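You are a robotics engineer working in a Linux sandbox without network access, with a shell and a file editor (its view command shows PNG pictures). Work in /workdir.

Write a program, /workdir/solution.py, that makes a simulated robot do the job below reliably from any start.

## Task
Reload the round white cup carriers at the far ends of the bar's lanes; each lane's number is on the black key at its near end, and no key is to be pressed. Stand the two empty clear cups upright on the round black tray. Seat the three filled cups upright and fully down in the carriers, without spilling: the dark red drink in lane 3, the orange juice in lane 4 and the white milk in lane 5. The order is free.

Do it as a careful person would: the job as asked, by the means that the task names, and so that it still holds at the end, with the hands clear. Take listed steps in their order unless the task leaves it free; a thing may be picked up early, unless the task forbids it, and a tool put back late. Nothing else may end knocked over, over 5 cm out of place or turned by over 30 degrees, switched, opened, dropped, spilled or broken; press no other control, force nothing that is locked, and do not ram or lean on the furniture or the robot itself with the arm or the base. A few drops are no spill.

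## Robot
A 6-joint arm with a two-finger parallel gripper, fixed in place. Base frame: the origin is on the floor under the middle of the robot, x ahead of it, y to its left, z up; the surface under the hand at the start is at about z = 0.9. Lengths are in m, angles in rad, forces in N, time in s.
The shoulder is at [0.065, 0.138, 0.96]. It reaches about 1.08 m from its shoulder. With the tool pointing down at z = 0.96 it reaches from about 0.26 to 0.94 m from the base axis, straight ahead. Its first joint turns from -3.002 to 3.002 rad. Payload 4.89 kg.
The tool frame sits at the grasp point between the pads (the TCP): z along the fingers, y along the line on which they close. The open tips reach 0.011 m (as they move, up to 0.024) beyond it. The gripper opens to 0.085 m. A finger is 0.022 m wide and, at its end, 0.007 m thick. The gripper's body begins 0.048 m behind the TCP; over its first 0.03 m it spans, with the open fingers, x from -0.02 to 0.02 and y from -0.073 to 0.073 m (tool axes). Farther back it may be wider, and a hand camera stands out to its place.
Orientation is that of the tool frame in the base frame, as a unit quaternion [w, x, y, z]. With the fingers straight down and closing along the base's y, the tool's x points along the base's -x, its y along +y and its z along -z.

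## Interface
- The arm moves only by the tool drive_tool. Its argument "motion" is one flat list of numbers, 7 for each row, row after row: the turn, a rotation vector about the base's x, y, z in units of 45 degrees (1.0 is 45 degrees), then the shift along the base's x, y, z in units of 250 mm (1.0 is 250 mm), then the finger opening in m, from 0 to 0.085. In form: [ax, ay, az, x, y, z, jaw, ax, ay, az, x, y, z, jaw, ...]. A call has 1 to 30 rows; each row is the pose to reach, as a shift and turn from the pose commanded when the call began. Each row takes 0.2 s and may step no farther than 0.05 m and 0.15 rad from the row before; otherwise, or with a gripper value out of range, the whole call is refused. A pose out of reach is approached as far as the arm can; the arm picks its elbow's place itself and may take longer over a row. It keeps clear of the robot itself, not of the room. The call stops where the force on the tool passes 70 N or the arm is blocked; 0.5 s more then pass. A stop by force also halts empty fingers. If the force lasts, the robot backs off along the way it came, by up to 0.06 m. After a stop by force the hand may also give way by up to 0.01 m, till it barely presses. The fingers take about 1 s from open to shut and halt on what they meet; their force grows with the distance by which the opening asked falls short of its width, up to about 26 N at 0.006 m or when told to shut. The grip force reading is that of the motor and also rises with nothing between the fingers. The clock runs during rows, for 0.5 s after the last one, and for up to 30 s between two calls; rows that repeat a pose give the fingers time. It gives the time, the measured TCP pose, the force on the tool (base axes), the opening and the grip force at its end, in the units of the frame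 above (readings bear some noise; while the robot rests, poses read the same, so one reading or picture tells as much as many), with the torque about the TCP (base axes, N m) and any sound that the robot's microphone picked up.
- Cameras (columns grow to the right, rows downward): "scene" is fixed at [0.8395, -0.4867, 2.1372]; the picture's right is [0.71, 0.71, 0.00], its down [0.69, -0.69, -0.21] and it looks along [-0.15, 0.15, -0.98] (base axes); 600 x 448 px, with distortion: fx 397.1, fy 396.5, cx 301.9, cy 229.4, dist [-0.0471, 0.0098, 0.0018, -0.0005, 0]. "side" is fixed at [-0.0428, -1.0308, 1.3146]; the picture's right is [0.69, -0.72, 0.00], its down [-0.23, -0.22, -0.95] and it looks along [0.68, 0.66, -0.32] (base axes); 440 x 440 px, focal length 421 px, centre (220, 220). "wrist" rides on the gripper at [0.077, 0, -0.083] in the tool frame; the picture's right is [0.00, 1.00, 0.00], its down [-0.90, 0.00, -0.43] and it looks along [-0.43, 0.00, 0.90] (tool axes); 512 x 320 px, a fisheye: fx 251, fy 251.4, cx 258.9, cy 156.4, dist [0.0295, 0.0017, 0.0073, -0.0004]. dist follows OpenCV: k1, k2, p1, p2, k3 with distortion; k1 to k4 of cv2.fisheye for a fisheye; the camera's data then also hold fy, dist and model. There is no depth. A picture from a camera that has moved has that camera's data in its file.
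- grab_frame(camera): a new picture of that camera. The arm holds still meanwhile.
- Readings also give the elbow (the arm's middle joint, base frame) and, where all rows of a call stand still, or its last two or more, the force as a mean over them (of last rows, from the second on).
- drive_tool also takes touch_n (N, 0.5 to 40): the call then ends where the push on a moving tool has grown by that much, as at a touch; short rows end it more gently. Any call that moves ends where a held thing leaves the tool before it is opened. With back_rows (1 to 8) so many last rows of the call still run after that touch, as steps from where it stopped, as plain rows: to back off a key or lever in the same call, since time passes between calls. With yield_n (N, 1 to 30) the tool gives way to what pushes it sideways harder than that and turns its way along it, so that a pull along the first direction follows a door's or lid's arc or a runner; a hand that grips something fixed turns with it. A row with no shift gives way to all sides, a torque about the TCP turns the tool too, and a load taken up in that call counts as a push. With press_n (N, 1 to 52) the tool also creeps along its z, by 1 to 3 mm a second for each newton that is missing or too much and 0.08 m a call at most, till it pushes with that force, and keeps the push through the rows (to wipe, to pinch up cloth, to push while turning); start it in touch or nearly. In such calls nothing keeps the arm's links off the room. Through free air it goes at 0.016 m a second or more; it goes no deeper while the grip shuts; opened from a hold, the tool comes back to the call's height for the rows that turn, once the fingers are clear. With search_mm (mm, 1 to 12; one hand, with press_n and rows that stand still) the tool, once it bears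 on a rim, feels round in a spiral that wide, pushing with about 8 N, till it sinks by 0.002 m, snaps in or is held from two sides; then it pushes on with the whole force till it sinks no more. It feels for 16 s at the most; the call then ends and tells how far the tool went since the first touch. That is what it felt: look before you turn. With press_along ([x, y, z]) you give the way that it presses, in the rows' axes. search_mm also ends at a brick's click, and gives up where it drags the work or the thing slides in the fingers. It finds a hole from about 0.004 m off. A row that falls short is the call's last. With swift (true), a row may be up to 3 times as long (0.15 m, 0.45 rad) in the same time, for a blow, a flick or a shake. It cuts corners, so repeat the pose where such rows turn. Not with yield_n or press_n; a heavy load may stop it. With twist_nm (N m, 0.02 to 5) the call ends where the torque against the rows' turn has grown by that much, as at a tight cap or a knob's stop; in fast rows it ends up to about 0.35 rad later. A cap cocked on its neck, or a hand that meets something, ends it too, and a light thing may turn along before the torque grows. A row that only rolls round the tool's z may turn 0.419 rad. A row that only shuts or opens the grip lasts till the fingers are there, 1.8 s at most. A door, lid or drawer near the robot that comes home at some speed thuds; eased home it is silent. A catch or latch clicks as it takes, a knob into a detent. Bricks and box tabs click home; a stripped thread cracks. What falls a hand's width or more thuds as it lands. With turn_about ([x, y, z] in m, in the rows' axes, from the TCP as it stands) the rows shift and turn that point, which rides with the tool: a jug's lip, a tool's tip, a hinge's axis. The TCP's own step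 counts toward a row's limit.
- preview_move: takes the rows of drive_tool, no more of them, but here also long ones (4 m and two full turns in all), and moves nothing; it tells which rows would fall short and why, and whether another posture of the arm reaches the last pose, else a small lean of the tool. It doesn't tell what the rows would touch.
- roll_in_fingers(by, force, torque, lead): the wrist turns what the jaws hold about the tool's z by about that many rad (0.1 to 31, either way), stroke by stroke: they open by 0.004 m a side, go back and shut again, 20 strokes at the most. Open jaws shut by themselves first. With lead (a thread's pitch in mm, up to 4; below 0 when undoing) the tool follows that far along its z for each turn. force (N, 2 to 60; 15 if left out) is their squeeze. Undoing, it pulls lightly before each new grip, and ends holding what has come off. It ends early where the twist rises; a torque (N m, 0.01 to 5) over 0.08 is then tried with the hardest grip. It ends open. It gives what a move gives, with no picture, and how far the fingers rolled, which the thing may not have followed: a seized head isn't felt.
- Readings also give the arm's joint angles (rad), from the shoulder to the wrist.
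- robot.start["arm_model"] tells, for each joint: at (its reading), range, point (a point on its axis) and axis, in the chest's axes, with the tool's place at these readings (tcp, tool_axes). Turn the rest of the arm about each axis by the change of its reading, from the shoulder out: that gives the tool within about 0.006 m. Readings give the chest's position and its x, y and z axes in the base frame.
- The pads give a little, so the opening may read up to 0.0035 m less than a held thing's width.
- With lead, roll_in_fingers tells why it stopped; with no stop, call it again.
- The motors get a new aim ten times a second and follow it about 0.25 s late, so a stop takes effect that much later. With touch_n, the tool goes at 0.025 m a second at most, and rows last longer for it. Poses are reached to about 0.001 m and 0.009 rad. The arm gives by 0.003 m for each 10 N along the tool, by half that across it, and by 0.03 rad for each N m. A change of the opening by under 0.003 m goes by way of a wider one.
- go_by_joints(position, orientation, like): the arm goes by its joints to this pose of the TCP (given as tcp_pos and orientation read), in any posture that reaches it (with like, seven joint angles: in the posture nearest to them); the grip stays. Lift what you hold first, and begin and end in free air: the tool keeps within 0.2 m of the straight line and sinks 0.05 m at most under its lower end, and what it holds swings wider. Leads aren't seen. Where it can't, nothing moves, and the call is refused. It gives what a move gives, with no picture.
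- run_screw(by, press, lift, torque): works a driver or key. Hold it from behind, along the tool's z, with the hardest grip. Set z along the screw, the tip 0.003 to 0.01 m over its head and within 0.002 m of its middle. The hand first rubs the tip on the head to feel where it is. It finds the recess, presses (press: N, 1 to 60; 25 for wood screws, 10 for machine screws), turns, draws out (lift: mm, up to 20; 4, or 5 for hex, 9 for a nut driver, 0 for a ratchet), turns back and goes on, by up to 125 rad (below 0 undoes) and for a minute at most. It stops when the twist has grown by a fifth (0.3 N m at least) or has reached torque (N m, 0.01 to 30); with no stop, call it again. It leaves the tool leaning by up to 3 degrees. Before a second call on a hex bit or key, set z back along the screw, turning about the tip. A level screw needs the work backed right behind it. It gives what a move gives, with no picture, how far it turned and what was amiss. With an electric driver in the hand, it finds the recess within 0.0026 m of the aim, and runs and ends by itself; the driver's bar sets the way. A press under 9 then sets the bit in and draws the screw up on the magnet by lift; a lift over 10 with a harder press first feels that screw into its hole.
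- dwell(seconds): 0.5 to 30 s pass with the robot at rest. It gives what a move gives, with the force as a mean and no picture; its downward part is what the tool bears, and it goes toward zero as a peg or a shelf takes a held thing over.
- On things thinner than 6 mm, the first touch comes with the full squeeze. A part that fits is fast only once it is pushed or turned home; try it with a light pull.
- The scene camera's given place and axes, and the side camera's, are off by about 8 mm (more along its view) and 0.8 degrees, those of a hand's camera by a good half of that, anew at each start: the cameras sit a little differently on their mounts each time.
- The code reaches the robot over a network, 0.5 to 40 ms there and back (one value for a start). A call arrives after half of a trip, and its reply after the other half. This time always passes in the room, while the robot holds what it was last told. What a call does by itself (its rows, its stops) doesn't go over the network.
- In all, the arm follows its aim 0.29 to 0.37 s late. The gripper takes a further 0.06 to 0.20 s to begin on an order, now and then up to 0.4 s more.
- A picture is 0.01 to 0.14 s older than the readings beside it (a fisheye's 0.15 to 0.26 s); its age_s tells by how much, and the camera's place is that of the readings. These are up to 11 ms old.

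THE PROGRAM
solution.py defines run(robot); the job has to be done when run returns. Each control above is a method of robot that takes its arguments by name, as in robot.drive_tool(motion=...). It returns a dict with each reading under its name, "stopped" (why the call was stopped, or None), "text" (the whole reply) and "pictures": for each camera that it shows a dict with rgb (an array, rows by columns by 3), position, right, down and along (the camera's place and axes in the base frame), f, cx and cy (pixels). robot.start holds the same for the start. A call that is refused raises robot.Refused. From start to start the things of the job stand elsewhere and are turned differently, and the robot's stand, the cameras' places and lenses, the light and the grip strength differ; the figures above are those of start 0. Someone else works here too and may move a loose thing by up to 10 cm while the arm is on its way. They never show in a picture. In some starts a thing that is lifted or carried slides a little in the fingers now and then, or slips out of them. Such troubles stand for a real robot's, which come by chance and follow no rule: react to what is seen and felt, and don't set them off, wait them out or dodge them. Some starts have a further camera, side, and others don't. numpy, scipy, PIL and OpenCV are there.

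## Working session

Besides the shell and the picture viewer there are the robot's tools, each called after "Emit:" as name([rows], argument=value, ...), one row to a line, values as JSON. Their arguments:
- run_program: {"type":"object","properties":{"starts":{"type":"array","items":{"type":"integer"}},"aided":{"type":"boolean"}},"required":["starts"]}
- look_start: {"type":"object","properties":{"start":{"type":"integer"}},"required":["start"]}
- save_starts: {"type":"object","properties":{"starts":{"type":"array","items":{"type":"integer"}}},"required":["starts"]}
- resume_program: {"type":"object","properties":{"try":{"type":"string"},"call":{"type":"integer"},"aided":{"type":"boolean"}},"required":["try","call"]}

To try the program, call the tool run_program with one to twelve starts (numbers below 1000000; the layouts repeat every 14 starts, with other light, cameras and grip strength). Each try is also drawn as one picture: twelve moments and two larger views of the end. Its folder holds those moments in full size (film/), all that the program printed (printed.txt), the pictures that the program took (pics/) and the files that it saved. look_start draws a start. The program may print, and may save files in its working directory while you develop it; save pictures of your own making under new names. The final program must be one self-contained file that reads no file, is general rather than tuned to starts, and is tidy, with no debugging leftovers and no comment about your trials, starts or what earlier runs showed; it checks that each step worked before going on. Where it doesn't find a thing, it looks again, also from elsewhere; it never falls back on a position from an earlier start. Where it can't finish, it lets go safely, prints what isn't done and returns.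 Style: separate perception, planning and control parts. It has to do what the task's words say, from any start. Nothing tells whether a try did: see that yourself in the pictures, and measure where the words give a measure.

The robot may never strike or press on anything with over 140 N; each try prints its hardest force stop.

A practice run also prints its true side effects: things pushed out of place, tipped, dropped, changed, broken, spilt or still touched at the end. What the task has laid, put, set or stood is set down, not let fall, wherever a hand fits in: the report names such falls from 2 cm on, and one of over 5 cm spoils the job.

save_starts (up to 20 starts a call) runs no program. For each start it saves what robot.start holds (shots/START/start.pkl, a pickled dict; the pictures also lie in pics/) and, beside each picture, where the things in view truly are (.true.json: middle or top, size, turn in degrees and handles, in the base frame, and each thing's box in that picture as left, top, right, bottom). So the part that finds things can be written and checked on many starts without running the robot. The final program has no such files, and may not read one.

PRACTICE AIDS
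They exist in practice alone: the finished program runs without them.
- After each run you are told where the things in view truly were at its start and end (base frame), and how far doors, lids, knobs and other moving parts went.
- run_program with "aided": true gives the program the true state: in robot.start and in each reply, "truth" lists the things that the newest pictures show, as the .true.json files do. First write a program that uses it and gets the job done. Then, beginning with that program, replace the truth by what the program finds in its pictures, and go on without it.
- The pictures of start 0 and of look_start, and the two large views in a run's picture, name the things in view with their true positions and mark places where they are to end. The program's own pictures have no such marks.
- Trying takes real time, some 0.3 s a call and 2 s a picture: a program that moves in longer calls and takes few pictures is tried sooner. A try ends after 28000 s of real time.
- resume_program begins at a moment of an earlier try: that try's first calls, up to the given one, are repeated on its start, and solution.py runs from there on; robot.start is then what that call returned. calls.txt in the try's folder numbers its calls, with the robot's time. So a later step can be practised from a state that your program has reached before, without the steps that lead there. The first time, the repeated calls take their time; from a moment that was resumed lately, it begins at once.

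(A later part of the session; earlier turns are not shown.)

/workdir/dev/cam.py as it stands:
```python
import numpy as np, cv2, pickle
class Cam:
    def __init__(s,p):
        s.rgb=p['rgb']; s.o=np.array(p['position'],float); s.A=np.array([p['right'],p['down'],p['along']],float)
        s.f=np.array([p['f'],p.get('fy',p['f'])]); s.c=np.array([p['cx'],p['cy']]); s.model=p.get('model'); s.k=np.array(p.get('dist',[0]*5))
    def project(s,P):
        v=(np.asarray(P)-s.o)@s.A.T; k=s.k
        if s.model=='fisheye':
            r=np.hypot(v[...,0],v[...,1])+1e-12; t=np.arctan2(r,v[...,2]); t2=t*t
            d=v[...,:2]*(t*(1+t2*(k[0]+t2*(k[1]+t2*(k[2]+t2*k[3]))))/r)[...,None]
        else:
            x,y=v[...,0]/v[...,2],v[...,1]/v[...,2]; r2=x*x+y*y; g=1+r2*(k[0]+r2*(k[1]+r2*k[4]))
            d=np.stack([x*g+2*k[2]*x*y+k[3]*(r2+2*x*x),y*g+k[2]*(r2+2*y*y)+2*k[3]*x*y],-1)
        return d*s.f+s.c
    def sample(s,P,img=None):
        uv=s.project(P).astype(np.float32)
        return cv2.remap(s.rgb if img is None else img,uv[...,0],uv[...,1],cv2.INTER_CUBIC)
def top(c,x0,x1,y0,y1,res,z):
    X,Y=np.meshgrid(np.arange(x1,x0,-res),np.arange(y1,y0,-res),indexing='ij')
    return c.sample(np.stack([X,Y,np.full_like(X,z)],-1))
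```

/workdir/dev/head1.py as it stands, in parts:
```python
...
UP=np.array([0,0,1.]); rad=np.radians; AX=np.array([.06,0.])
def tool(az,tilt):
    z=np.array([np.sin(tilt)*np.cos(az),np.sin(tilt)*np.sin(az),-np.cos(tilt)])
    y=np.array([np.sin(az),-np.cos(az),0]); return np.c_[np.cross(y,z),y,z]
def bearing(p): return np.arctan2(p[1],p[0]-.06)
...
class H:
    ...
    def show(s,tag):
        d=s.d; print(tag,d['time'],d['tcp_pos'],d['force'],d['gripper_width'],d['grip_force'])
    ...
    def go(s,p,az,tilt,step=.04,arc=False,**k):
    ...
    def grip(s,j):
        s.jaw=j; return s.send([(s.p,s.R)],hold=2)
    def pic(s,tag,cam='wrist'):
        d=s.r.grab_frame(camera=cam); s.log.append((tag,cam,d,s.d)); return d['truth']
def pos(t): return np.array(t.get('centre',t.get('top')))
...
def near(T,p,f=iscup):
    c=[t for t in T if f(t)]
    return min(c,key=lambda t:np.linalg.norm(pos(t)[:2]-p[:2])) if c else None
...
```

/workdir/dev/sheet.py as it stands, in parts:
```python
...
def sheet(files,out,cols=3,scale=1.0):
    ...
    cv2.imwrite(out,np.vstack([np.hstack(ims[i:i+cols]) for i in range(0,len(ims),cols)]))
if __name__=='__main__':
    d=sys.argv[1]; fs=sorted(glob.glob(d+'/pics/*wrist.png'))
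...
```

Emit:
run_program(starts=[4,8], aided=true)

```text
start 4: the program ran to its end; ended at 159 s after 124 calls; force stops 0; side effects: none; picture: runs/006_start4/film.png
truly, at the start (base frame, m): plastic cup middle [1.005, 0.22, 0.937], turned -90.0 degrees; round tray middle [0.49, -0.573, 0.912], turned 77.0 degrees; plastic cup middle [1.012, -0.05, 0.937], turned -90.0 degrees; cup of red drink middle [0.553, -0.277, 0.941], turned 33.0 degrees; third lane cup seat top [0.995, 0.476, 0.896], turned -90.0 degrees; plastic cup middle [0.912, -0.528, 0.941], turned 16.0 degrees; fourth lane cup seat top [1.005, 0.22, 0.896], turned -90.0 degrees; plastic cup middle [0.943, -0.409, 0.941], turned 14.0 degrees; fifth lane cup seat top [1.012, -0.05, 0.896], turned -90.0 degrees; fourth lane key middle [0.345, 0.155, 0.904], slid to -0.0 (shut 0.0, open 0.003); fifth lane key middle [0.345, -0.135, 0.904], slid to -0.0 (shut 0.0, open 0.003)
truly, at the end (base frame, m): plastic cup middle [1.005, 0.22, 0.937], turned -90.0 degrees; round tray middle [0.49, -0.573, 0.912], turned 77.0 degrees; plastic cup middle [1.012, -0.05, 0.937], turned -89.0 degrees; cup of red drink middle [0.54, -0.284, 0.941], turned 49.0 degrees; third lane cup seat top [0.995, 0.476, 0.896], turned -90.0 degrees; plastic cup middle [0.912, -0.528, 0.941], turned 16.0 degrees; fourth lane cup seat top [1.005, 0.22, 0.896], turned -90.0 degrees; plastic cup middle [0.943, -0.409, 0.941], turned 14.0 degrees; fifth lane cup seat top [1.012, -0.05, 0.896], turned -90.0 degrees; fifth cup carrier middle [1.012, -0.05, 0.868], slid to 0.0 (shut 0.0, open 0.605); fourth cup carrier middle [1.005, 0.22, 0.868], slid to 0.0 (shut 0.0, open 0.599)
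truly, parts that move: fourth lane key slides from 0 (shut) to 3 (open) mm: -0 at the start, -0 to -0 on the way, -0 at the end; fifth lane key slides from 0 (shut) to 3 (open) mm: -0 at the start, -0 to -0 on the way, -0 at the end; fifth cup carrier slides from 0 (shut) to 605 (open) mm: 0 at the start, 0 to 0 on the way, 0 at the end; fourth cup carrier slides from 0 (shut) to 599 (open) mm: 0 at the start, 0 to 0 on the way, 0 at the end
jaw 0.067 0.017 0.003 42
   shut 11.4 [  4.4 -17.1   0. ] 0.0702 9.7
   hop1 18.0 [  7.9 -13.    2. ] 0.0686 6.4
   hop5 27.3 [ 11.1 -10.4   0. ] 0.0677 3.9
   hop7 31.9 [13.6 -7.5  4. ] 0.0674 2.1
   down 51.2 [15.5 -5.2  0. ] 0.0668 1.2
jaw 0.065 0.015 0.001 42
   shut 63.0 [  1.6 -16.4   0. ] 0.069 13.3
jaw 0.066 0.017 0.003 58
   shut 114.7 [  2.9 -17.9   0. ] 0.0692 10.0

start 8: the program ran to its end; ended at 156 s after 124 calls; force stops 0; side effects: none; picture: runs/006_start8/film.png
truly, at the start (base frame, m): plastic cup middle [1.005, 0.07, 0.937], turned -90.0 degrees; round tray middle [0.463, -0.819, 0.912], turned -103.0 degrees; plastic cup middle [1.012, -0.2, 0.937], turned -90.0 degrees; cup of red drink middle [0.56, -0.457, 0.941], turned -81.0 degrees; third lane cup seat top [0.995, 0.326, 0.896], turned -90.0 degrees; plastic cup middle [0.865, -0.539, 0.941], turned 94.0 degrees; fourth lane cup seat top [1.005, 0.07, 0.896], turned -90.0 degrees; plastic cup middle [0.95, -0.427, 0.941], turned 39.0 degrees; fifth lane cup seat top [1.012, -0.2, 0.896], turned -90.0 degrees; fourth lane key middle [0.345, 0.005, 0.904], slid to -0.0 (shut 0.0, open 0.003); fifth lane key middle [0.345, -0.285, 0.904], slid to -0.0 (shut 0.0, open 0.003)
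truly, at the end (base frame, m): plastic cup middle [1.005, 0.07, 0.937], turned -90.0 degrees; round tray middle [0.463, -0.819, 0.912], turned -103.0 degrees; plastic cup middle [1.012, -0.2, 0.939], turned -101.0 degrees; cup of red drink middle [0.56, -0.457, 0.941], turned -81.0 degrees; third lane cup seat top [0.995, 0.326, 0.896], turned -90.0 degrees; plastic cup middle [0.865, -0.539, 0.941], turned 94.0 degrees; fourth lane cup seat top [1.005, 0.07, 0.896], turned -90.0 degrees; plastic cup middle [0.95, -0.427, 0.941], turned 39.0 degrees; fifth lane cup seat top [1.012, -0.2, 0.896], turned -90.0 degrees; fifth cup carrier middle [1.012, -0.2, 0.868], slid to 0.0 (shut 0.0, open 0.605); fourth cup carrier middle [1.005, 0.07, 0.868], slid to 0.0 (shut 0.0, open 0.599)
truly, parts that move: fourth lane key slides from 0 (shut) to 3 (open) mm: -0 at the start, -0 to -0 on the way, -0 at the end; fifth lane key slides from 0 (shut) to 3 (open) mm: -0 at the start, -0 to -0 on the way, -0 at the end; fifth cup carrier slides from 0 (shut) to 605 (open) mm: 0 at the start, 0 to 0 on the way, 0 at the end; fourth cup carrier slides from 0 (shut) to 599 (open) mm: 0 at the start, 0 to 0 on the way, 0 at the end
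jaw 0.067 0.017 0.003 42
   shut 11.7 [  3.4 -16.8   0. ] 0.0703 9.2
   hop3 22.7 [  7.2 -13.3   3. ] 0.0695 4.6
   down 50.5 [  7.8 -13.2   0. ] 0.0693 5.0
jaw 0.065 0.015 0.001 42
   shut 61.8 [  1.1 -16.1   0. ] 0.0701 11.7
   hop10 88.4 [  1.7 -16.1   2. ] 0.0695 11.1
   hop13 95.2 [  3.4 -14.8   3. ] 0.0688 9.3
jaw 0.066 0.017 0.003 58
   shut 112.0 [  4.1 -17.    0. ] 0.0694 9.1
   hop6 129.9 [  6.2 -13.    3. ] 0.0684 5.6
   hop9 136.6 [ 6.4 -8.5  5. ] 0.0678 3.8
   down 151.1 [ 7.6 -5.9  6. ] 0.0671 3.3
```

```bash
cd /workdir && sed -n '29,42p' runs/005_start4/calls.txt | tr '\n' ';'; python3 - <<'E'
head=open('dev/head1.py').read()
open('solution.py','w').write(head+'''
def job(robot,h):
    h.jaw=.067; h.show('resumed')
    def inhand(tag):
        t=near(h.pic(tag),h.p); o=pos(t)-h.p; a0=np.arctan2(h.R[0,1],-h.R[1,1]); v=np.array([o@head(a0)*1e3,o[2]*1e3,t['tilt']])
        print('  ',tag,h.d['time'],np.round(v,1),h.d['gripper_width'],h.d['grip_force']); return t
    p0=np.r_[h.p[:2],1.065]; p1=np.array([.4566,-.6385,1.065]); tilt=rad(42)
    h.go(p0,bearing(p0)+rad(12),tilt,step=.02); inhand('up')
    for f in list(np.arange(1,9)/8)+[.875,.75,.875,1]:
        b=bearing(p0)+f*(bearing(p1)-bearing(p0)); r=(1-f)*np.linalg.norm(p0[:2]-AX)+f*np.linalg.norm(p1[:2]-AX)
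        h.go(np.r_[AX+r*head(b)[:2],1.065],b+rad(12),tilt,arc=True); inhand(str(f))
        if h.d['grip_force']<.5: break
''')
E
```

```text
29 44.5 s drive_tool;30 44.5 s grab_frame;31 46.9 s drive_tool;32 49.0 s drive_tool;33 49.0 s grab_frame;34 49.0 s grab_frame;35 51.5 s drive_tool;36 57.8 s drive_tool;37 57.8 s grab_frame;38 59.5 s drive_tool;39 63.6 s drive_tool;40 67.7 s drive_tool;41 69.4 s drive_tool;42 69.4 s grab_frame;
```

Emit:
resume_program(try="005_start4", call=34, aided=true)

```text
start 4: the program ran to its end; ended at 69 s after 18 calls; force stops 0; side effects: cup spare tipped; picture: runs/007_start4/film.png
truly, at the start (base frame, m): plastic cup middle [1.005, 0.22, 0.937], turned -90.0 degrees; round tray middle [0.49, -0.573, 0.912], turned 77.0 degrees; plastic cup middle [1.012, -0.05, 0.937], turned -90.0 degrees; cup of red drink middle [0.553, -0.277, 0.941], turned 33.0 degrees; third lane cup seat top [0.995, 0.476, 0.896], turned -90.0 degrees; plastic cup middle [0.912, -0.528, 0.941], turned 16.0 degrees; fourth lane cup seat top [1.005, 0.22, 0.896], turned -90.0 degrees; plastic cup middle [0.943, -0.409, 0.941], turned 14.0 degrees; fifth lane cup seat top [1.012, -0.05, 0.896], turned -90.0 degrees; fourth lane key middle [0.345, 0.155, 0.904], slid to -0.0 (shut 0.0, open 0.003); fifth lane key middle [0.345, -0.135, 0.904], slid to -0.0 (shut 0.0, open 0.003)
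truly, at the end (base frame, m): plastic cup middle [1.005, 0.22, 0.937], turned -90.0 degrees; round tray middle [0.49, -0.573, 0.912], turned 77.0 degrees; plastic cup middle [0.529, -0.68, 0.937], turned -176.0 degrees; cup of red drink middle [0.553, -0.277, 0.941], turned 33.0 degrees; third lane cup seat top [0.995, 0.476, 0.896], turned -90.0 degrees; plastic cup middle [0.912, -0.528, 0.941], turned 16.0 degrees; fourth lane cup seat top [1.005, 0.22, 0.896], turned -90.0 degrees; plastic cup middle [0.943, -0.409, 0.941], turned 14.0 degrees; fifth lane cup seat top [1.012, -0.05, 0.896], turned -90.0 degrees; bar power switch middle [0.308, -0.41, 0.756], turned to 90.0 degrees (shut 0.0, open 90.0)
truly, parts that move: fourth lane key slides from 0 (shut) to 3 (open) mm: -0 at the start, -0 to -0 on the way, -0 at the end; fifth lane key slides from 0 (shut) to 3 (open) mm: -0 at the start, -0 to -0 on the way, -0 at the end; second lane key slides from 0 (shut) to 3 (open) mm: -0 at the start, -0 to -0 on the way, -0 at the end; third lane key slides from 0 (shut) to 3 (open) mm: -0 at the start, -0 to -0 on the way, -0 at the end; first lane key slides from 0 (shut) to 3 (open) mm: -0 at the start, -0 to -0 on the way, -0 at the end; bar power switch turns from 0 (shut) to 90 (open) degrees: 90 at the start, 90 to 90 on the way, 90 at the end; fifth cup carrier slides from 0 (shut) to 605 (open) mm: 0 at the start, 0 to 0 on the way, 0 at the end; fourth cup carrier slides from 0 (shut) to 599 (open) mm: 0 at the start, 0 to 0 on the way, 0 at the end
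resumed 49.0 [1.009, -0.0503, 0.9831] [0.2, 0.3, -0.2] 0.0698 9.7
   up 51.5 [  4.7 -18.2   0. ] 0.0698 8.9
   0.125 53.7 [  5.2 -17.1   0. ] 0.0698 9.8
   0.25 55.8 [  4.5 -17.4   0. ] 0.0698 9.8
   0.375 57.9 [  4.7 -17.5   0. ] 0.0698 9.6
   0.5 60.0 [  4.7 -18.1   0. ] 0.0698 8.8
   0.625 62.2 [  4.7 -17.6   0. ] 0.0698 8.7
   0.75 64.3 [  4.5 -17.2   0. ] 0.0698 9.3
   0.875 66.4 [  4.7 -18.1   0. ] 0.0698 9.4
   STOP 68.8 stopped in row 7: the held thing left the tool; the commanded pose is now the measured one [0.4557, -0.638, 1.0654] 0.0663 0.0
   1.0 68.8 [  81.2 -128.4   84. ] 0.0663 0.0
```

```bash
cd /workdir && sed -n '22,30p' runs/005_start4/calls.txt | tr '\n' ';'; cat > dev/mkexp.py <<'E'
import sys
jaw,dz,dx,tilt,zc=map(float,sys.argv[1:6])
head=open('dev/head1.py').read()
open('solution.py','w').write(head+f'''
def job(robot,h):
    jaw,dz,dx,tilt,zc={jaw},{dz},{dx},rad({tilt}),{zc}
'''+'''
    def inhand(tag):
        t=near(h.pic(tag),h.p); o=pos(t)-h.p; a0=np.arctan2(h.R[0,1],-h.R[1,1]); v=np.array([o@head(a0)*1e3,o[2]*1e3,t['tilt']])
        print('  ',tag,h.d['time'],h.p,np.round(v,1),h.d['gripper_width'],h.d['grip_force']); return t
    c=np.array([1.012,-.05,.937]); az=bearing(c)+rad(12); z=tool(az,tilt)[:,2]; g=c-dx*head(az)+UP*dz
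    h.go(g-.1*z,az,tilt,arc=True); h.go(g,az,tilt,step=.015); h.grip(jaw)
    p0=np.r_[h.p[:2],zc]; p1=np.array([.4566,-.6385,zc])
    h.go(p0,az,tilt,step=.02); inhand('up')
    for f in (.5,.75,.85,.9,.95,1,1.05,.9):
        b=bearing(p0)+f*(bearing(p1)-bearing(p0)); r=(1-f)*np.linalg.norm(p0[:2]-AX)+f*np.linalg.norm(p1[:2]-AX)
        h.go(np.r_[AX+r*head(b)[:2],zc],b+rad(12),tilt,arc=True); inhand(str(f))
        if h.d['grip_force']<.5: break
''')
E
python3 dev/mkexp.py .0695 .013 .002 42 1.065
```

```text
22 36.0 s drive_tool;23 37.7 s drive_tool;24 37.7 s grab_frame;25 39.6 s drive_tool;26 39.6 s grab_frame;27 41.9 s drive_tool;28 42.0 s grab_frame;29 44.5 s drive_tool;30 44.5 s grab_frame;
```

Emit:
resume_program(try="005_start4", call=26, aided=true)

```text
start 4: the program ran to its end; ended at 61 s after 15 calls; force stops 0; side effects: cup spare tipped; picture: runs/008_start4/film.png
truly, at the start (base frame, m): plastic cup middle [1.005, 0.22, 0.937], turned -90.0 degrees; round tray middle [0.49, -0.573, 0.912], turned 77.0 degrees; plastic cup middle [1.012, -0.05, 0.937], turned -90.0 degrees; cup of red drink middle [0.553, -0.277, 0.941], turned 33.0 degrees; third lane cup seat top [0.995, 0.476, 0.896], turned -90.0 degrees; plastic cup middle [0.912, -0.528, 0.941], turned 16.0 degrees; fourth lane cup seat top [1.005, 0.22, 0.896], turned -90.0 degrees; plastic cup middle [0.943, -0.409, 0.941], turned 14.0 degrees; fifth lane cup seat top [1.012, -0.05, 0.896], turned -90.0 degrees; fourth lane key middle [0.345, 0.155, 0.904], slid to -0.0 (shut 0.0, open 0.003); fifth lane key middle [0.345, -0.135, 0.904], slid to -0.0 (shut 0.0, open 0.003)
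truly, at the end (base frame, m): plastic cup middle [1.005, 0.22, 0.937], turned -90.0 degrees; round tray middle [0.49, -0.573, 0.912], turned 77.0 degrees; plastic cup middle [0.54, -0.672, 0.937], turned -153.0 degrees; cup of red drink middle [0.553, -0.277, 0.941], turned 33.0 degrees; third lane cup seat top [0.995, 0.476, 0.896], turned -90.0 degrees; plastic cup middle [0.912, -0.528, 0.941], turned 16.0 degrees; fourth lane cup seat top [1.005, 0.22, 0.896], turned -90.0 degrees; plastic cup middle [0.943, -0.409, 0.941], turned 14.0 degrees; fifth lane cup seat top [1.012, -0.05, 0.896], turned -90.0 degrees; bar power switch middle [0.308, -0.41, 0.756], turned to 90.0 degrees (shut 0.0, open 90.0)
truly, parts that move: fourth lane key slides from 0 (shut) to 3 (open) mm: -0 at the start, -0 to -0 on the way, -0 at the end; fifth lane key slides from 0 (shut) to 3 (open) mm: -0 at the start, -0 to -0 on the way, -0 at the end; second lane key slides from 0 (shut) to 3 (open) mm: -0 at the start, -0 to -0 on the way, -0 at the end; third lane key slides from 0 (shut) to 3 (open) mm: -0 at the start, -0 to -0 on the way, -0 at the end; first lane key slides from 0 (shut) to 3 (open) mm: -0 at the start, -0 to -0 on the way, -0 at the end; bar power switch turns from 0 (shut) to 90 (open) degrees: 90 at the start, 90 to 90 on the way, 90 at the end; fifth cup carrier slides from 0 (shut) to 605 (open) mm: 0 at the start, 0 to 0 on the way, 0 at the end; fourth cup carrier slides from 0 (shut) to 599 (open) mm: 0 at the start, 0 to 0 on the way, 0 at the end
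   up 48.8 [ 1.0095 -0.0504  1.0646] [  2.5 -13.6   0. ] 0.071 4.5
   0.5 52.8 [ 0.7931 -0.4346  1.0641] [  2.9 -13.1   0. ] 0.071 4.6
   0.75 55.5 [ 0.6316 -0.5591  1.0651] [  2.5 -13.1   0. ] 0.071 4.8
   0.85 57.4 [ 0.5651 -0.5985  1.0647] [  3.2 -13.7   0. ] 0.071 4.9
   0.9 59.1 [ 0.5268 -0.613   1.0659] [  2.3 -13.9   1. ] 0.071 4.8
   STOP 61.5 stopped in row 5: the held thing left the tool; the commanded pose is now the measured one [0.4935, -0.6278, 1.065] 0.0697 0.0
   0.95 61.5 [ 0.4935 -0.6278  1.065 ] [  64.2 -128.    83. ] 0.0697 0.0
```

```bash
cd /workdir && python3 dev/mkexp.py .068 .014 .002 42 0.988
```

```text
(no output)
```

Emit:
resume_program(try="005_start4", call=26, aided=true)

```text
start 4: the program ran to its end; ended at 65 s after 21 calls; force stops 0; side effects: cup spare is still touched; picture: runs/009_start4/film.png
truly, at the start (base frame, m): plastic cup middle [1.005, 0.22, 0.937], turned -90.0 degrees; round tray middle [0.49, -0.573, 0.912], turned 77.0 degrees; plastic cup middle [1.012, -0.05, 0.937], turned -90.0 degrees; cup of red drink middle [0.553, -0.277, 0.941], turned 33.0 degrees; third lane cup seat top [0.995, 0.476, 0.896], turned -90.0 degrees; plastic cup middle [0.912, -0.528, 0.941], turned 16.0 degrees; fourth lane cup seat top [1.005, 0.22, 0.896], turned -90.0 degrees; plastic cup middle [0.943, -0.409, 0.941], turned 14.0 degrees; fifth lane cup seat top [1.012, -0.05, 0.896], turned -90.0 degrees; fourth lane key middle [0.345, 0.155, 0.904], slid to -0.0 (shut 0.0, open 0.003); fifth lane key middle [0.345, -0.135, 0.904], slid to -0.0 (shut 0.0, open 0.003)
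truly, at the end (base frame, m): plastic cup middle [1.005, 0.22, 0.937], turned -90.0 degrees; round tray middle [0.49, -0.573, 0.912], turned 77.0 degrees; plastic cup middle [0.531, -0.615, 0.972], turned -140.0 degrees; cup of red drink middle [0.553, -0.277, 0.941], turned 33.0 degrees; third lane cup seat top [0.995, 0.476, 0.896], turned -90.0 degrees; plastic cup middle [0.912, -0.528, 0.941], turned 16.0 degrees; fourth lane cup seat top [1.005, 0.22, 0.896], turned -90.0 degrees; plastic cup middle [0.943, -0.409, 0.941], turned 14.0 degrees; fifth lane cup seat top [1.012, -0.05, 0.896], turned -90.0 degrees; bar power switch middle [0.308, -0.41, 0.756], turned to 90.0 degrees (shut 0.0, open 90.0)
truly, parts that move: fourth lane key slides from 0 (shut) to 3 (open) mm: -0 at the start, -0 to -0 on the way, -0 at the end; fifth lane key slides from 0 (shut) to 3 (open) mm: -0 at the start, -0 to -0 on the way, -0 at the end; fifth cup carrier slides from 0 (shut) to 605 (open) mm: 0 at the start, 0 to 0 on the way, 0 at the end; fourth cup carrier slides from 0 (shut) to 599 (open) mm: 0 at the start, 0 to 0 on the way, 0 at the end; bar power switch turns from 0 (shut) to 90 (open) degrees: 90 at the start, 90 to 90 on the way, 90 at the end
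   up 47.9 [ 1.0095 -0.0506  0.9869] [  2.6 -13.9   0. ] 0.07 5.2
   0.5 51.8 [ 0.7929 -0.4345  0.9871] [  3.1 -14.1   0. ] 0.07 5.7
   0.75 54.5 [ 0.6321 -0.5587  0.9886] [  3.1 -14.6   0. ] 0.07 5.5
   0.85 56.4 [ 0.5648 -0.5984  0.988 ] [  2.7 -14.    0. ] 0.07 5.5
   0.9 58.2 [ 0.5272 -0.6129  0.9879] [  2.1 -13.9   0. ] 0.07 5.4
   0.95 59.9 [ 0.493  -0.6273  0.9888] [  2.6 -13.8   0. ] 0.07 5.4
   1 61.6 [ 0.4569 -0.6392  0.9869] [  2.8 -13.9   0. ] 0.07 5.5
   1.05 63.3 [ 0.4209 -0.648   0.989 ] [  2.9 -14.    0. ] 0.07 5.9
   0.9 65.5 [ 0.5291 -0.6132  0.9864] [  2.6 -14.4   0. ] 0.07 5.4
```

```bash
cd /workdir && cat > dev/data.py <<'E'
import pickle,glob,numpy as np
def load(run):
    st,log=pickle.load(open(f'/workdir/runs/{run}/log.pkl','rb')); return st,log
def get(run,tag,cam='wrist'):
    for t,c,d,r in load(run)[1]:
        if t==tag and c==cam: return d['pictures'][cam],d.get('truth'),r
def pos(t): return np.array(t.get('centre',t.get('top')))
E
python3 - <<'E'
import sys; sys.path.insert(0,'dev')
from data import *; from sheet import sheet; import cv2
L=[('007_start4','1.0'),('008_start4','0.95'),('005_start4','after_e4'),('005_start8','over_e4'),('005_start8','over_f3'),('005_start8','after_f3'),('005_start4','over_f5'),('005_start8','after_f5'),('005_start11','in_e4')]
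sheet([get(r,t)[0]['rgb'][:,:,::-1].copy() for r,t in L],'view/a.png',3,1.15)
E
```

```text
(no output)
```

View /workdir/view/a.png

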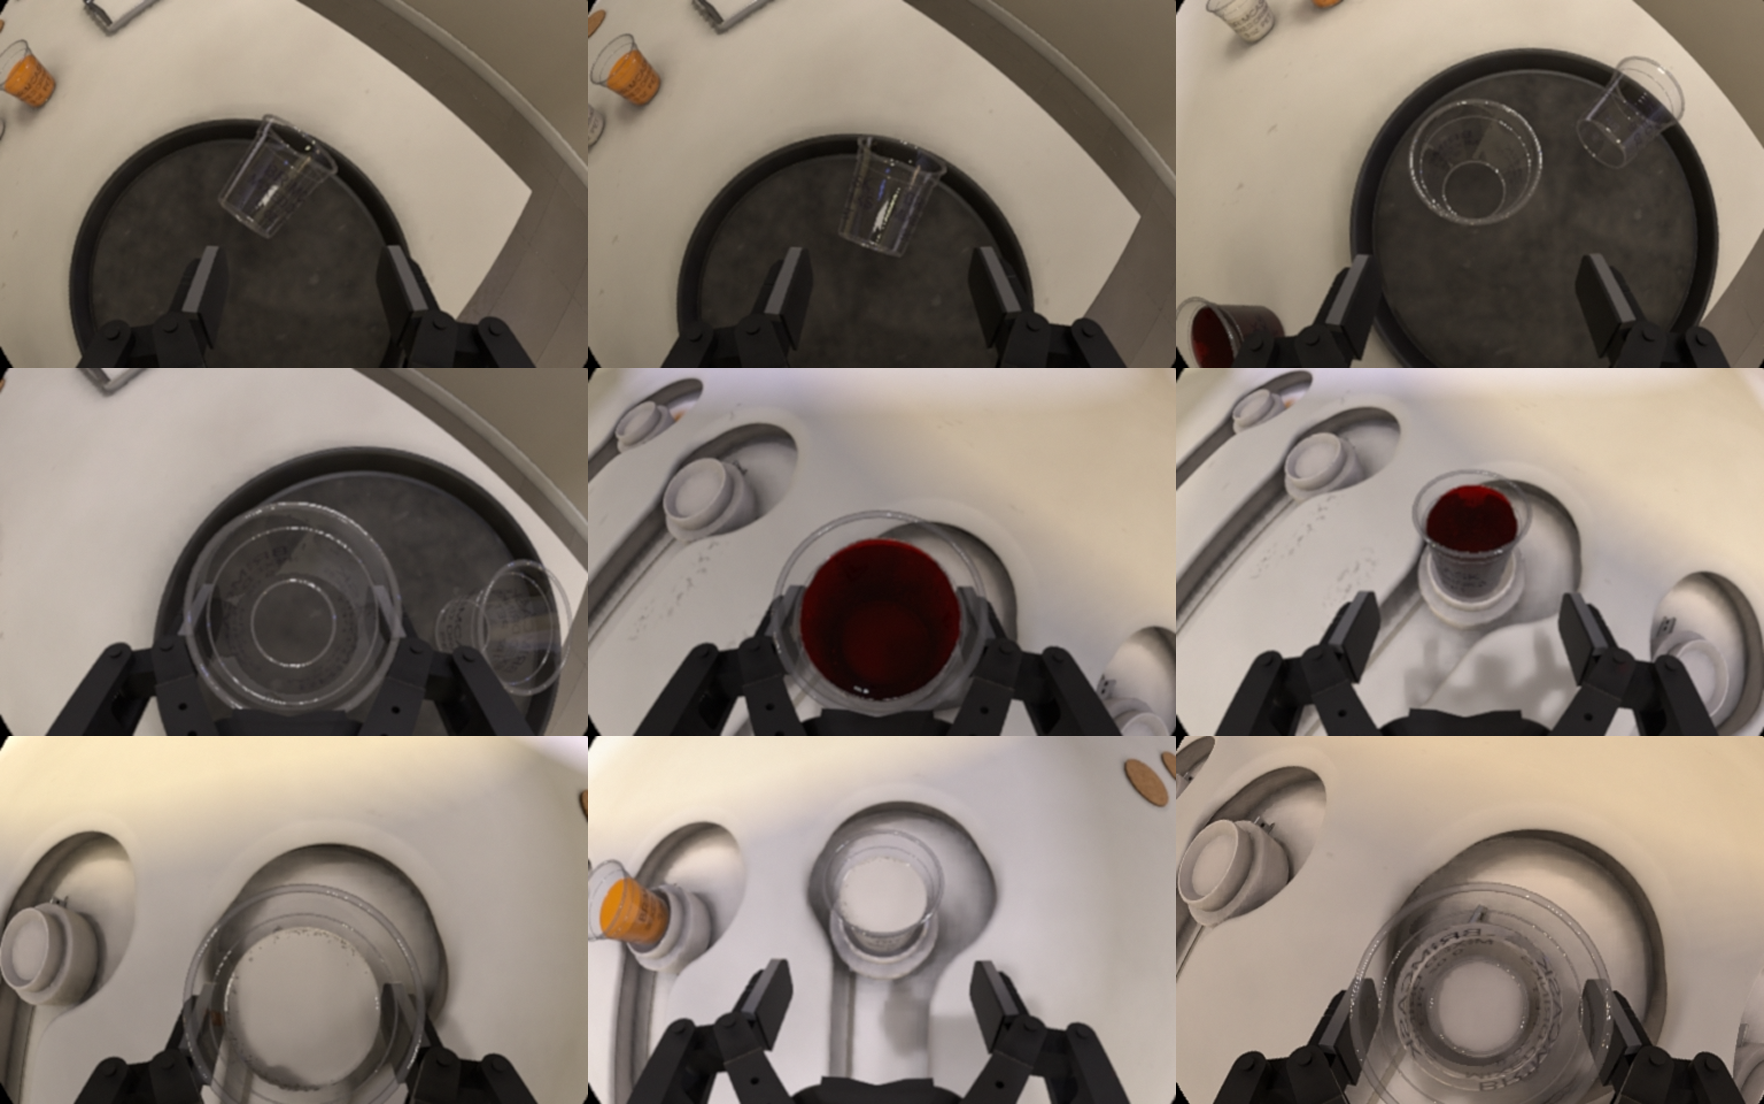

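```bash
cd /workdir && python3 - <<'E'
import sys; sys.path.insert(0,'dev')
from data import *; from cam import *
from scipy.spatial.transform import Rotation as Rot
ims=[]
for s in (0,1,4,11):
    st=pickle.load(open(f'shots/{s}/start.pkl','rb')); c=Cam(st['pictures']['wrist'])
    w,x,y,z=st['orientation']; R=Rot.from_quat([x,y,z,w]).as_matrix(); p=np.array(st['tcp_pos'])
    print(s,((c.o-p)@R).round(4),(c.A@R).round(4).tolist())
    im=cv2.resize((255*(c.rgb[:,:,::-1]/255.)**.6).astype(np.uint8),None,fx=4,fy=4,interpolation=cv2.INTER_CUBIC)
    for sg in (-1,1):
        for X in (-.011,.011):
            for Y in (.0425,.0495):
                for Z in (.011,-.026):
                    u=(c.project(p+R@np.array([X,sg*Y,Z]))+.5)*4-.5; cv2.circle(im,tuple(int(v) for v in u),3,(0,0,255),-1)
    ims.append(np.hstack([im[720:1200,400:820],im[720:1200,1260:1680]]))
cv2.imwrite('view/a.png',np.vstack([np.hstack(ims[:2]),np.hstack(ims[2:])]))
E
```

```text
0 [ 0.0761 -0.0006 -0.0832] [[0.0012, 1.0, 0.0016], [-0.9027, 0.0018, -0.4304], [-0.4304, -0.0009, 0.9027]]
1 [ 0.0773  0.0005 -0.0832] [[0.0003, 1.0, -0.0001], [-0.9029, 0.0002, -0.4299], [-0.4299, 0.0002, 0.9029]]
4 [ 0.0768 -0.0005 -0.0828] [[0.0002, 1.0, -0.0018], [-0.9028, -0.0006, -0.4302], [-0.4302, 0.0017, 0.9028]]
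11 [ 0.0777  0.0007 -0.083 ] [[0.0011, 1.0, 0.0007], [-0.9027, 0.0013, -0.4303], [-0.4303, -0.0001, 0.9027]]
```

View /workdir/view/a.png

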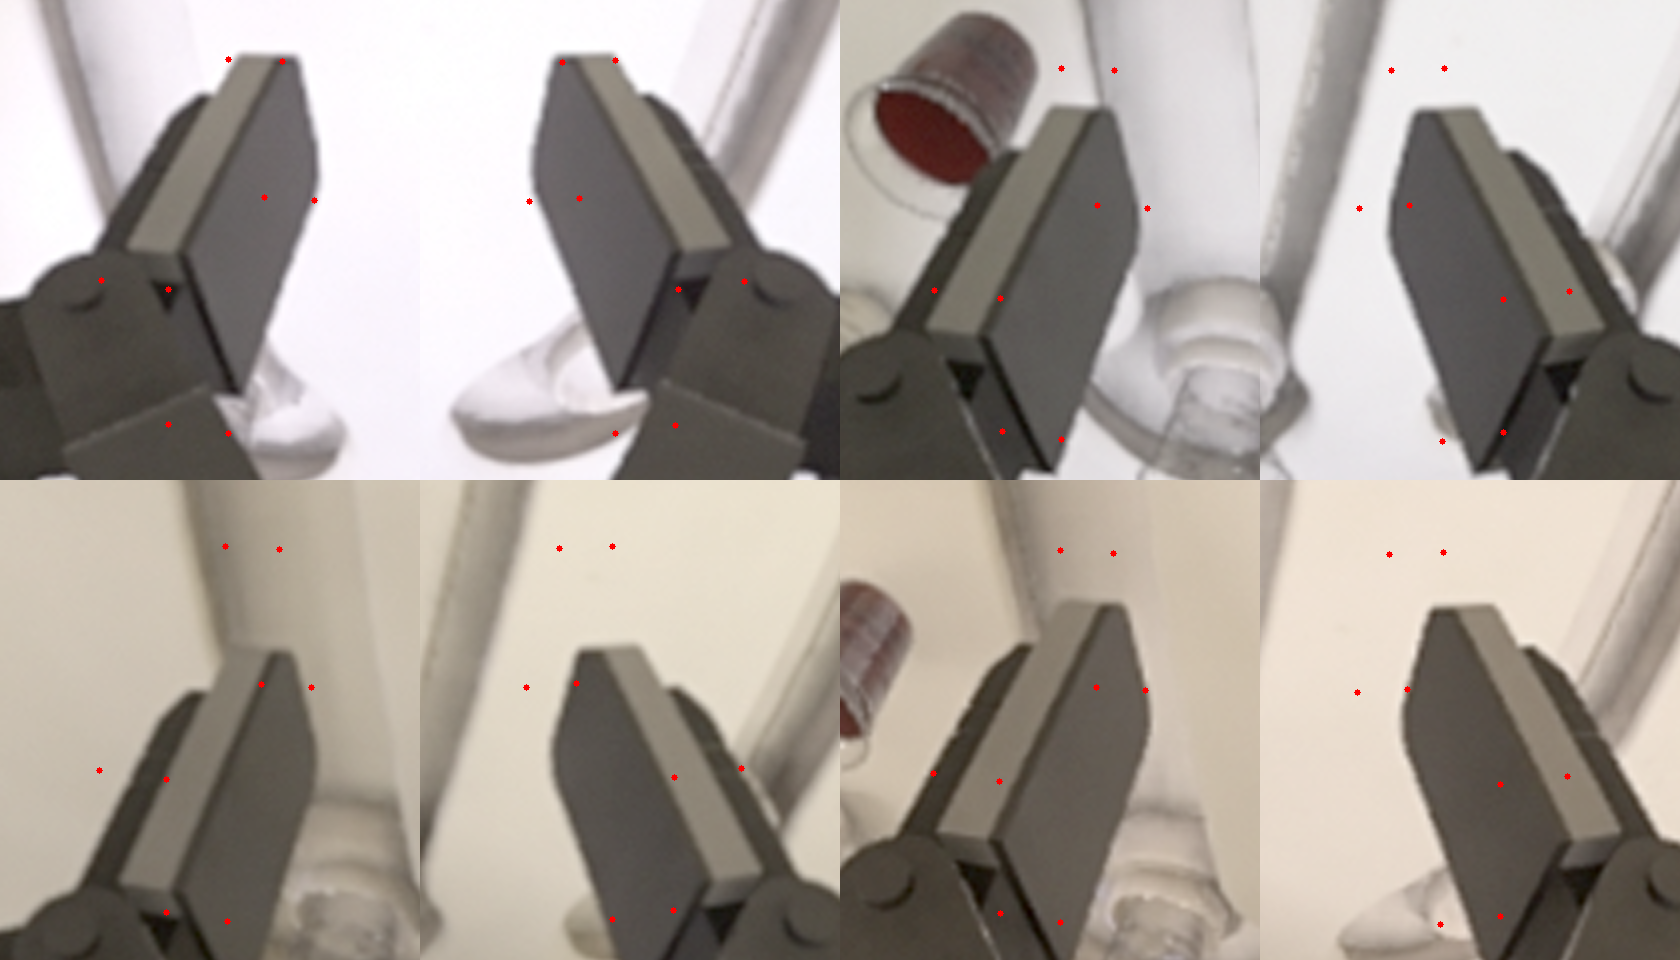

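```bash
cd /workdir && cat > dev/fing.py <<'E'
import numpy as np, cv2
from scipy.spatial.transform import Rotation as Rot
from scipy.optimize import least_squares
from cam import Cam
def pose(r):
    w,x,y,z=r['orientation']; return np.array(r['tcp_pos']),Rot.from_quat([x,y,z,w]).as_matrix()
def look(img,uv):
    sh=uv.shape[:-1]; u=uv.reshape(-1,2).astype(np.float32); n=len(u); m=-n%1000
    u=np.vstack([u,np.zeros((m,2),np.float32)]).reshape(-1,1000,2)
    o=cv2.remap(img,u,None,cv2.INTER_LINEAR,borderMode=cv2.BORDER_REPLICATE)
    return o.reshape(-1,*img.shape[2:])[:n].reshape(*sh,*img.shape[2:])
def edges(w,zt=.0115,hx=.011):
    P=[];N=[]
    for s in (-1,1):
        for y in np.linspace(.0015,.006,6): P.append([hx,s*(w+y),zt]); N.append([.7,0,.7])
        for x in np.linspace(-.007,.009,10): P.append([x,s*w,zt]); N.append([0,-s,0])
        for z in np.linspace(-.018,.007,12): P.append([-hx,s*w,z]); N.append([0,-s,0])
    return np.array(P),np.array(N)
def mounted(pic,p,R,m):
    c=Cam(pic); c.o=c.o+R@m[:3]; c.A=c.A@Rot.from_rotvec(R@m[3:]).as_matrix().T; return c
def calib(pic,r,full=False):
    p,R=pose(r); P,N=edges(r['gripper_width']/2); c=Cam(pic); W=p+P@R.T
    g=cv2.GaussianBlur(pic['rgb'].mean(2).astype(np.float32),(0,0),.8); lg=np.log(g+20)
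    u=c.project(W); T=np.array([[0,1,0]]*6+[[1,0,0]]*10+[[0,0,1]]*12,float); T=np.vstack([T,T])
    t=c.project(W+1e-3*T@R.T)-u; n=t[:,::-1]*[1,-1]; n/=np.linalg.norm(n,axis=1)[:,None]; n*=np.sign(((c.project(W+1e-3*N@R.T)-u)*n).sum(1))[:,None]
    ax=np.arange(-.018,.0181,.001); S=np.stack(np.meshgrid(ax,ax,ax[::2]),-1).reshape(-1,3)
    U=c.project(W[None]-(S@c.A)[:,None]); sc=np.clip(look(lg,U+2*n)-look(lg,U-2*n),0,1).mean(1)
    m=np.r_[R.T@(S[sc.argmax()]@c.A),0,0,0]; o=np.arange(-4,4.01,.25)
    for it in range(3):
        U=mounted(pic,p,R,m).project(W); pr=look(g,U[:,None]+o[:,None]*n[:,None]); d=np.gradient(pr,axis=1).clip(0)**3
        off=(d*o).sum(1)/(d.sum(1)+1e-9); tgt=U+off[:,None]*n
        f=least_squares(lambda m:np.r_[((mounted(pic,p,R,m).project(W)-tgt)*n).sum(1)/.5,m[3:]/.006],m,loss='soft_l1',x_scale=[.001]*3+[.01]*3); m=f.x
    return (m,sc.max(),np.sqrt(np.mean(f.fun[:-3]**2))*.5) if full else m
if __name__=='__main__':
    from data import *
    np.set_printoptions(precision=2,suppress=True,linewidth=150)
    for run in ('003_start3','003_start9','005_start1','005_start4','005_start5','005_start8'):
        st,log=load(run); out=[calib(st['pictures']['wrist'],st,1)]
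        out+=[calib(d['pictures']['wrist'],r,1) for t,c,d,r in log if t in('mid','seatfar3')]
        for m,s,e in out: print(run,m[:3]*1e3,np.degrees(m[3:]),round(s,2),round(e,2))
E
cd dev && python3 fing.py
```

```text
003_start3 [-5.73 -1.53 -6.57] [-0.06  5.63 -0.16] 0.72 0.88
003_start3 [-6.92 -2.38 -6.96] [ 0.14  5.32 -0.14] 0.79 0.81
003_start3 [-5.21 -3.26 -6.72] [ 0.09  4.61 -0.2 ] 0.79 0.75
003_start9 [-6.58 -3.07  0.  ] [-0.    4.91  0.13] 0.74 0.82
003_start9 [-6.78 -1.45 -0.63] [-0.16  5.35  0.08] 0.73 0.93
003_start9 [-2.58 -3.15  4.27] [-0.31  1.1  -0.47] 0.84 1.1
005_start1 [-3.96  0.19  2.22] [0.66 3.28 0.19] 0.78 1.12
005_start1 [-6.93 -0.43 -0.29] [ 0.04  5.86 -0.02] 0.74 0.87
005_start1 [-6.39 -0.22 -0.16] [ 0.02  5.34 -0.06] 0.76 0.85
005_start4 [ 2.05 -2.23  1.3 ] [-0.06  4.71 -0.08] 0.65 0.84
005_start4 [ 0.14 -2.89  0.13] [-0.25  5.71  0.02] 0.79 0.87
005_start4 [ 6.27 -5.07  7.28] [-0.56  0.62 -0.84] 0.73 1.45
005_start5 [-9.57  0.07  2.24] [-0.72  2.02 -1.56] 0.62 1.19
005_start5 [-11.87   3.48  -0.94] [-0.01  5.05 -0.22] 0.84 0.85
005_start5 [-11.23   3.81  -1.15] [ 0.01  4.69 -0.25] 0.74 0.82
005_start8 [ -3.     2.22 -14.93] [ 0.24  4.25 -0.37] 0.74 0.69
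005_start8 [ -2.39   2.   -15.25] [ 0.11  4.59 -0.28] 0.8 0.68
005_start8 [ -2.56   2.75 -14.46] [ 0.18  4.51 -0.29] 0.74 0.71
```

```bash
cd /workdir/dev && sed -i 's#m\[3:\]/.006\]#m[3:]/np.array([.001,.001,.006])]#' fing.py && cat > polar.py <<'E'
from fing import *; from data import *
def unwrap(c,ctr,z,r0,r1,n=240,dr=.0002):
    a=np.linspace(0,2*np.pi,n,endpoint=False); r=np.arange(r0,r1,dr)
    P=np.stack([ctr[0]+r[:,None]*np.cos(a),ctr[1]+r[:,None]*np.sin(a),np.full((len(r),n),z)],-1)
    return look(c.rgb,c.project(P))
def near(T,p,f): return min([t for t in T if f(t['name'])],key=lambda t:np.linalg.norm(pos(t)[:2]-p[:2]))
iscup=lambda n:n in('plastic cup','cup of red drink')
if __name__=='__main__':
    rows=[]
    for run in ('005_start1','005_start10','005_start11'):
        st,log=load(run); D={(t,c):(d,r) for t,c,d,r in log}
        m=calib(D['mid','wrist'][0]['pictures']['wrist'],D['mid','wrist'][1]); ims=[]
        for tag in ('in_e5','hover_e5','hover_f5','in_f3','seat3','over_e4'):
            d,r=D[tag,'wrist']; p,R=pose(r); c=mounted(d['pictures']['wrist'],p,R,m)
            if 'seat' in tag: ctr=pos(near(d['truth'],p,lambda n:'seat' in n or 'carrier' in n)); z=.909
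            else: ctr=pos(near(d['truth'],p,iscup)); z=ctr[2]+.040
            im=unwrap(c,ctr,z,.01,.05)[:,:,::-1].copy(); im[::25,:8]=(0,0,255); ims.append(cv2.resize(im,(290,300)))
        rows.append(np.hstack(ims))
    cv2.imwrite('../view/a.png',np.vstack(rows))
E
python3 polar.py
```

```text
(no output)
```

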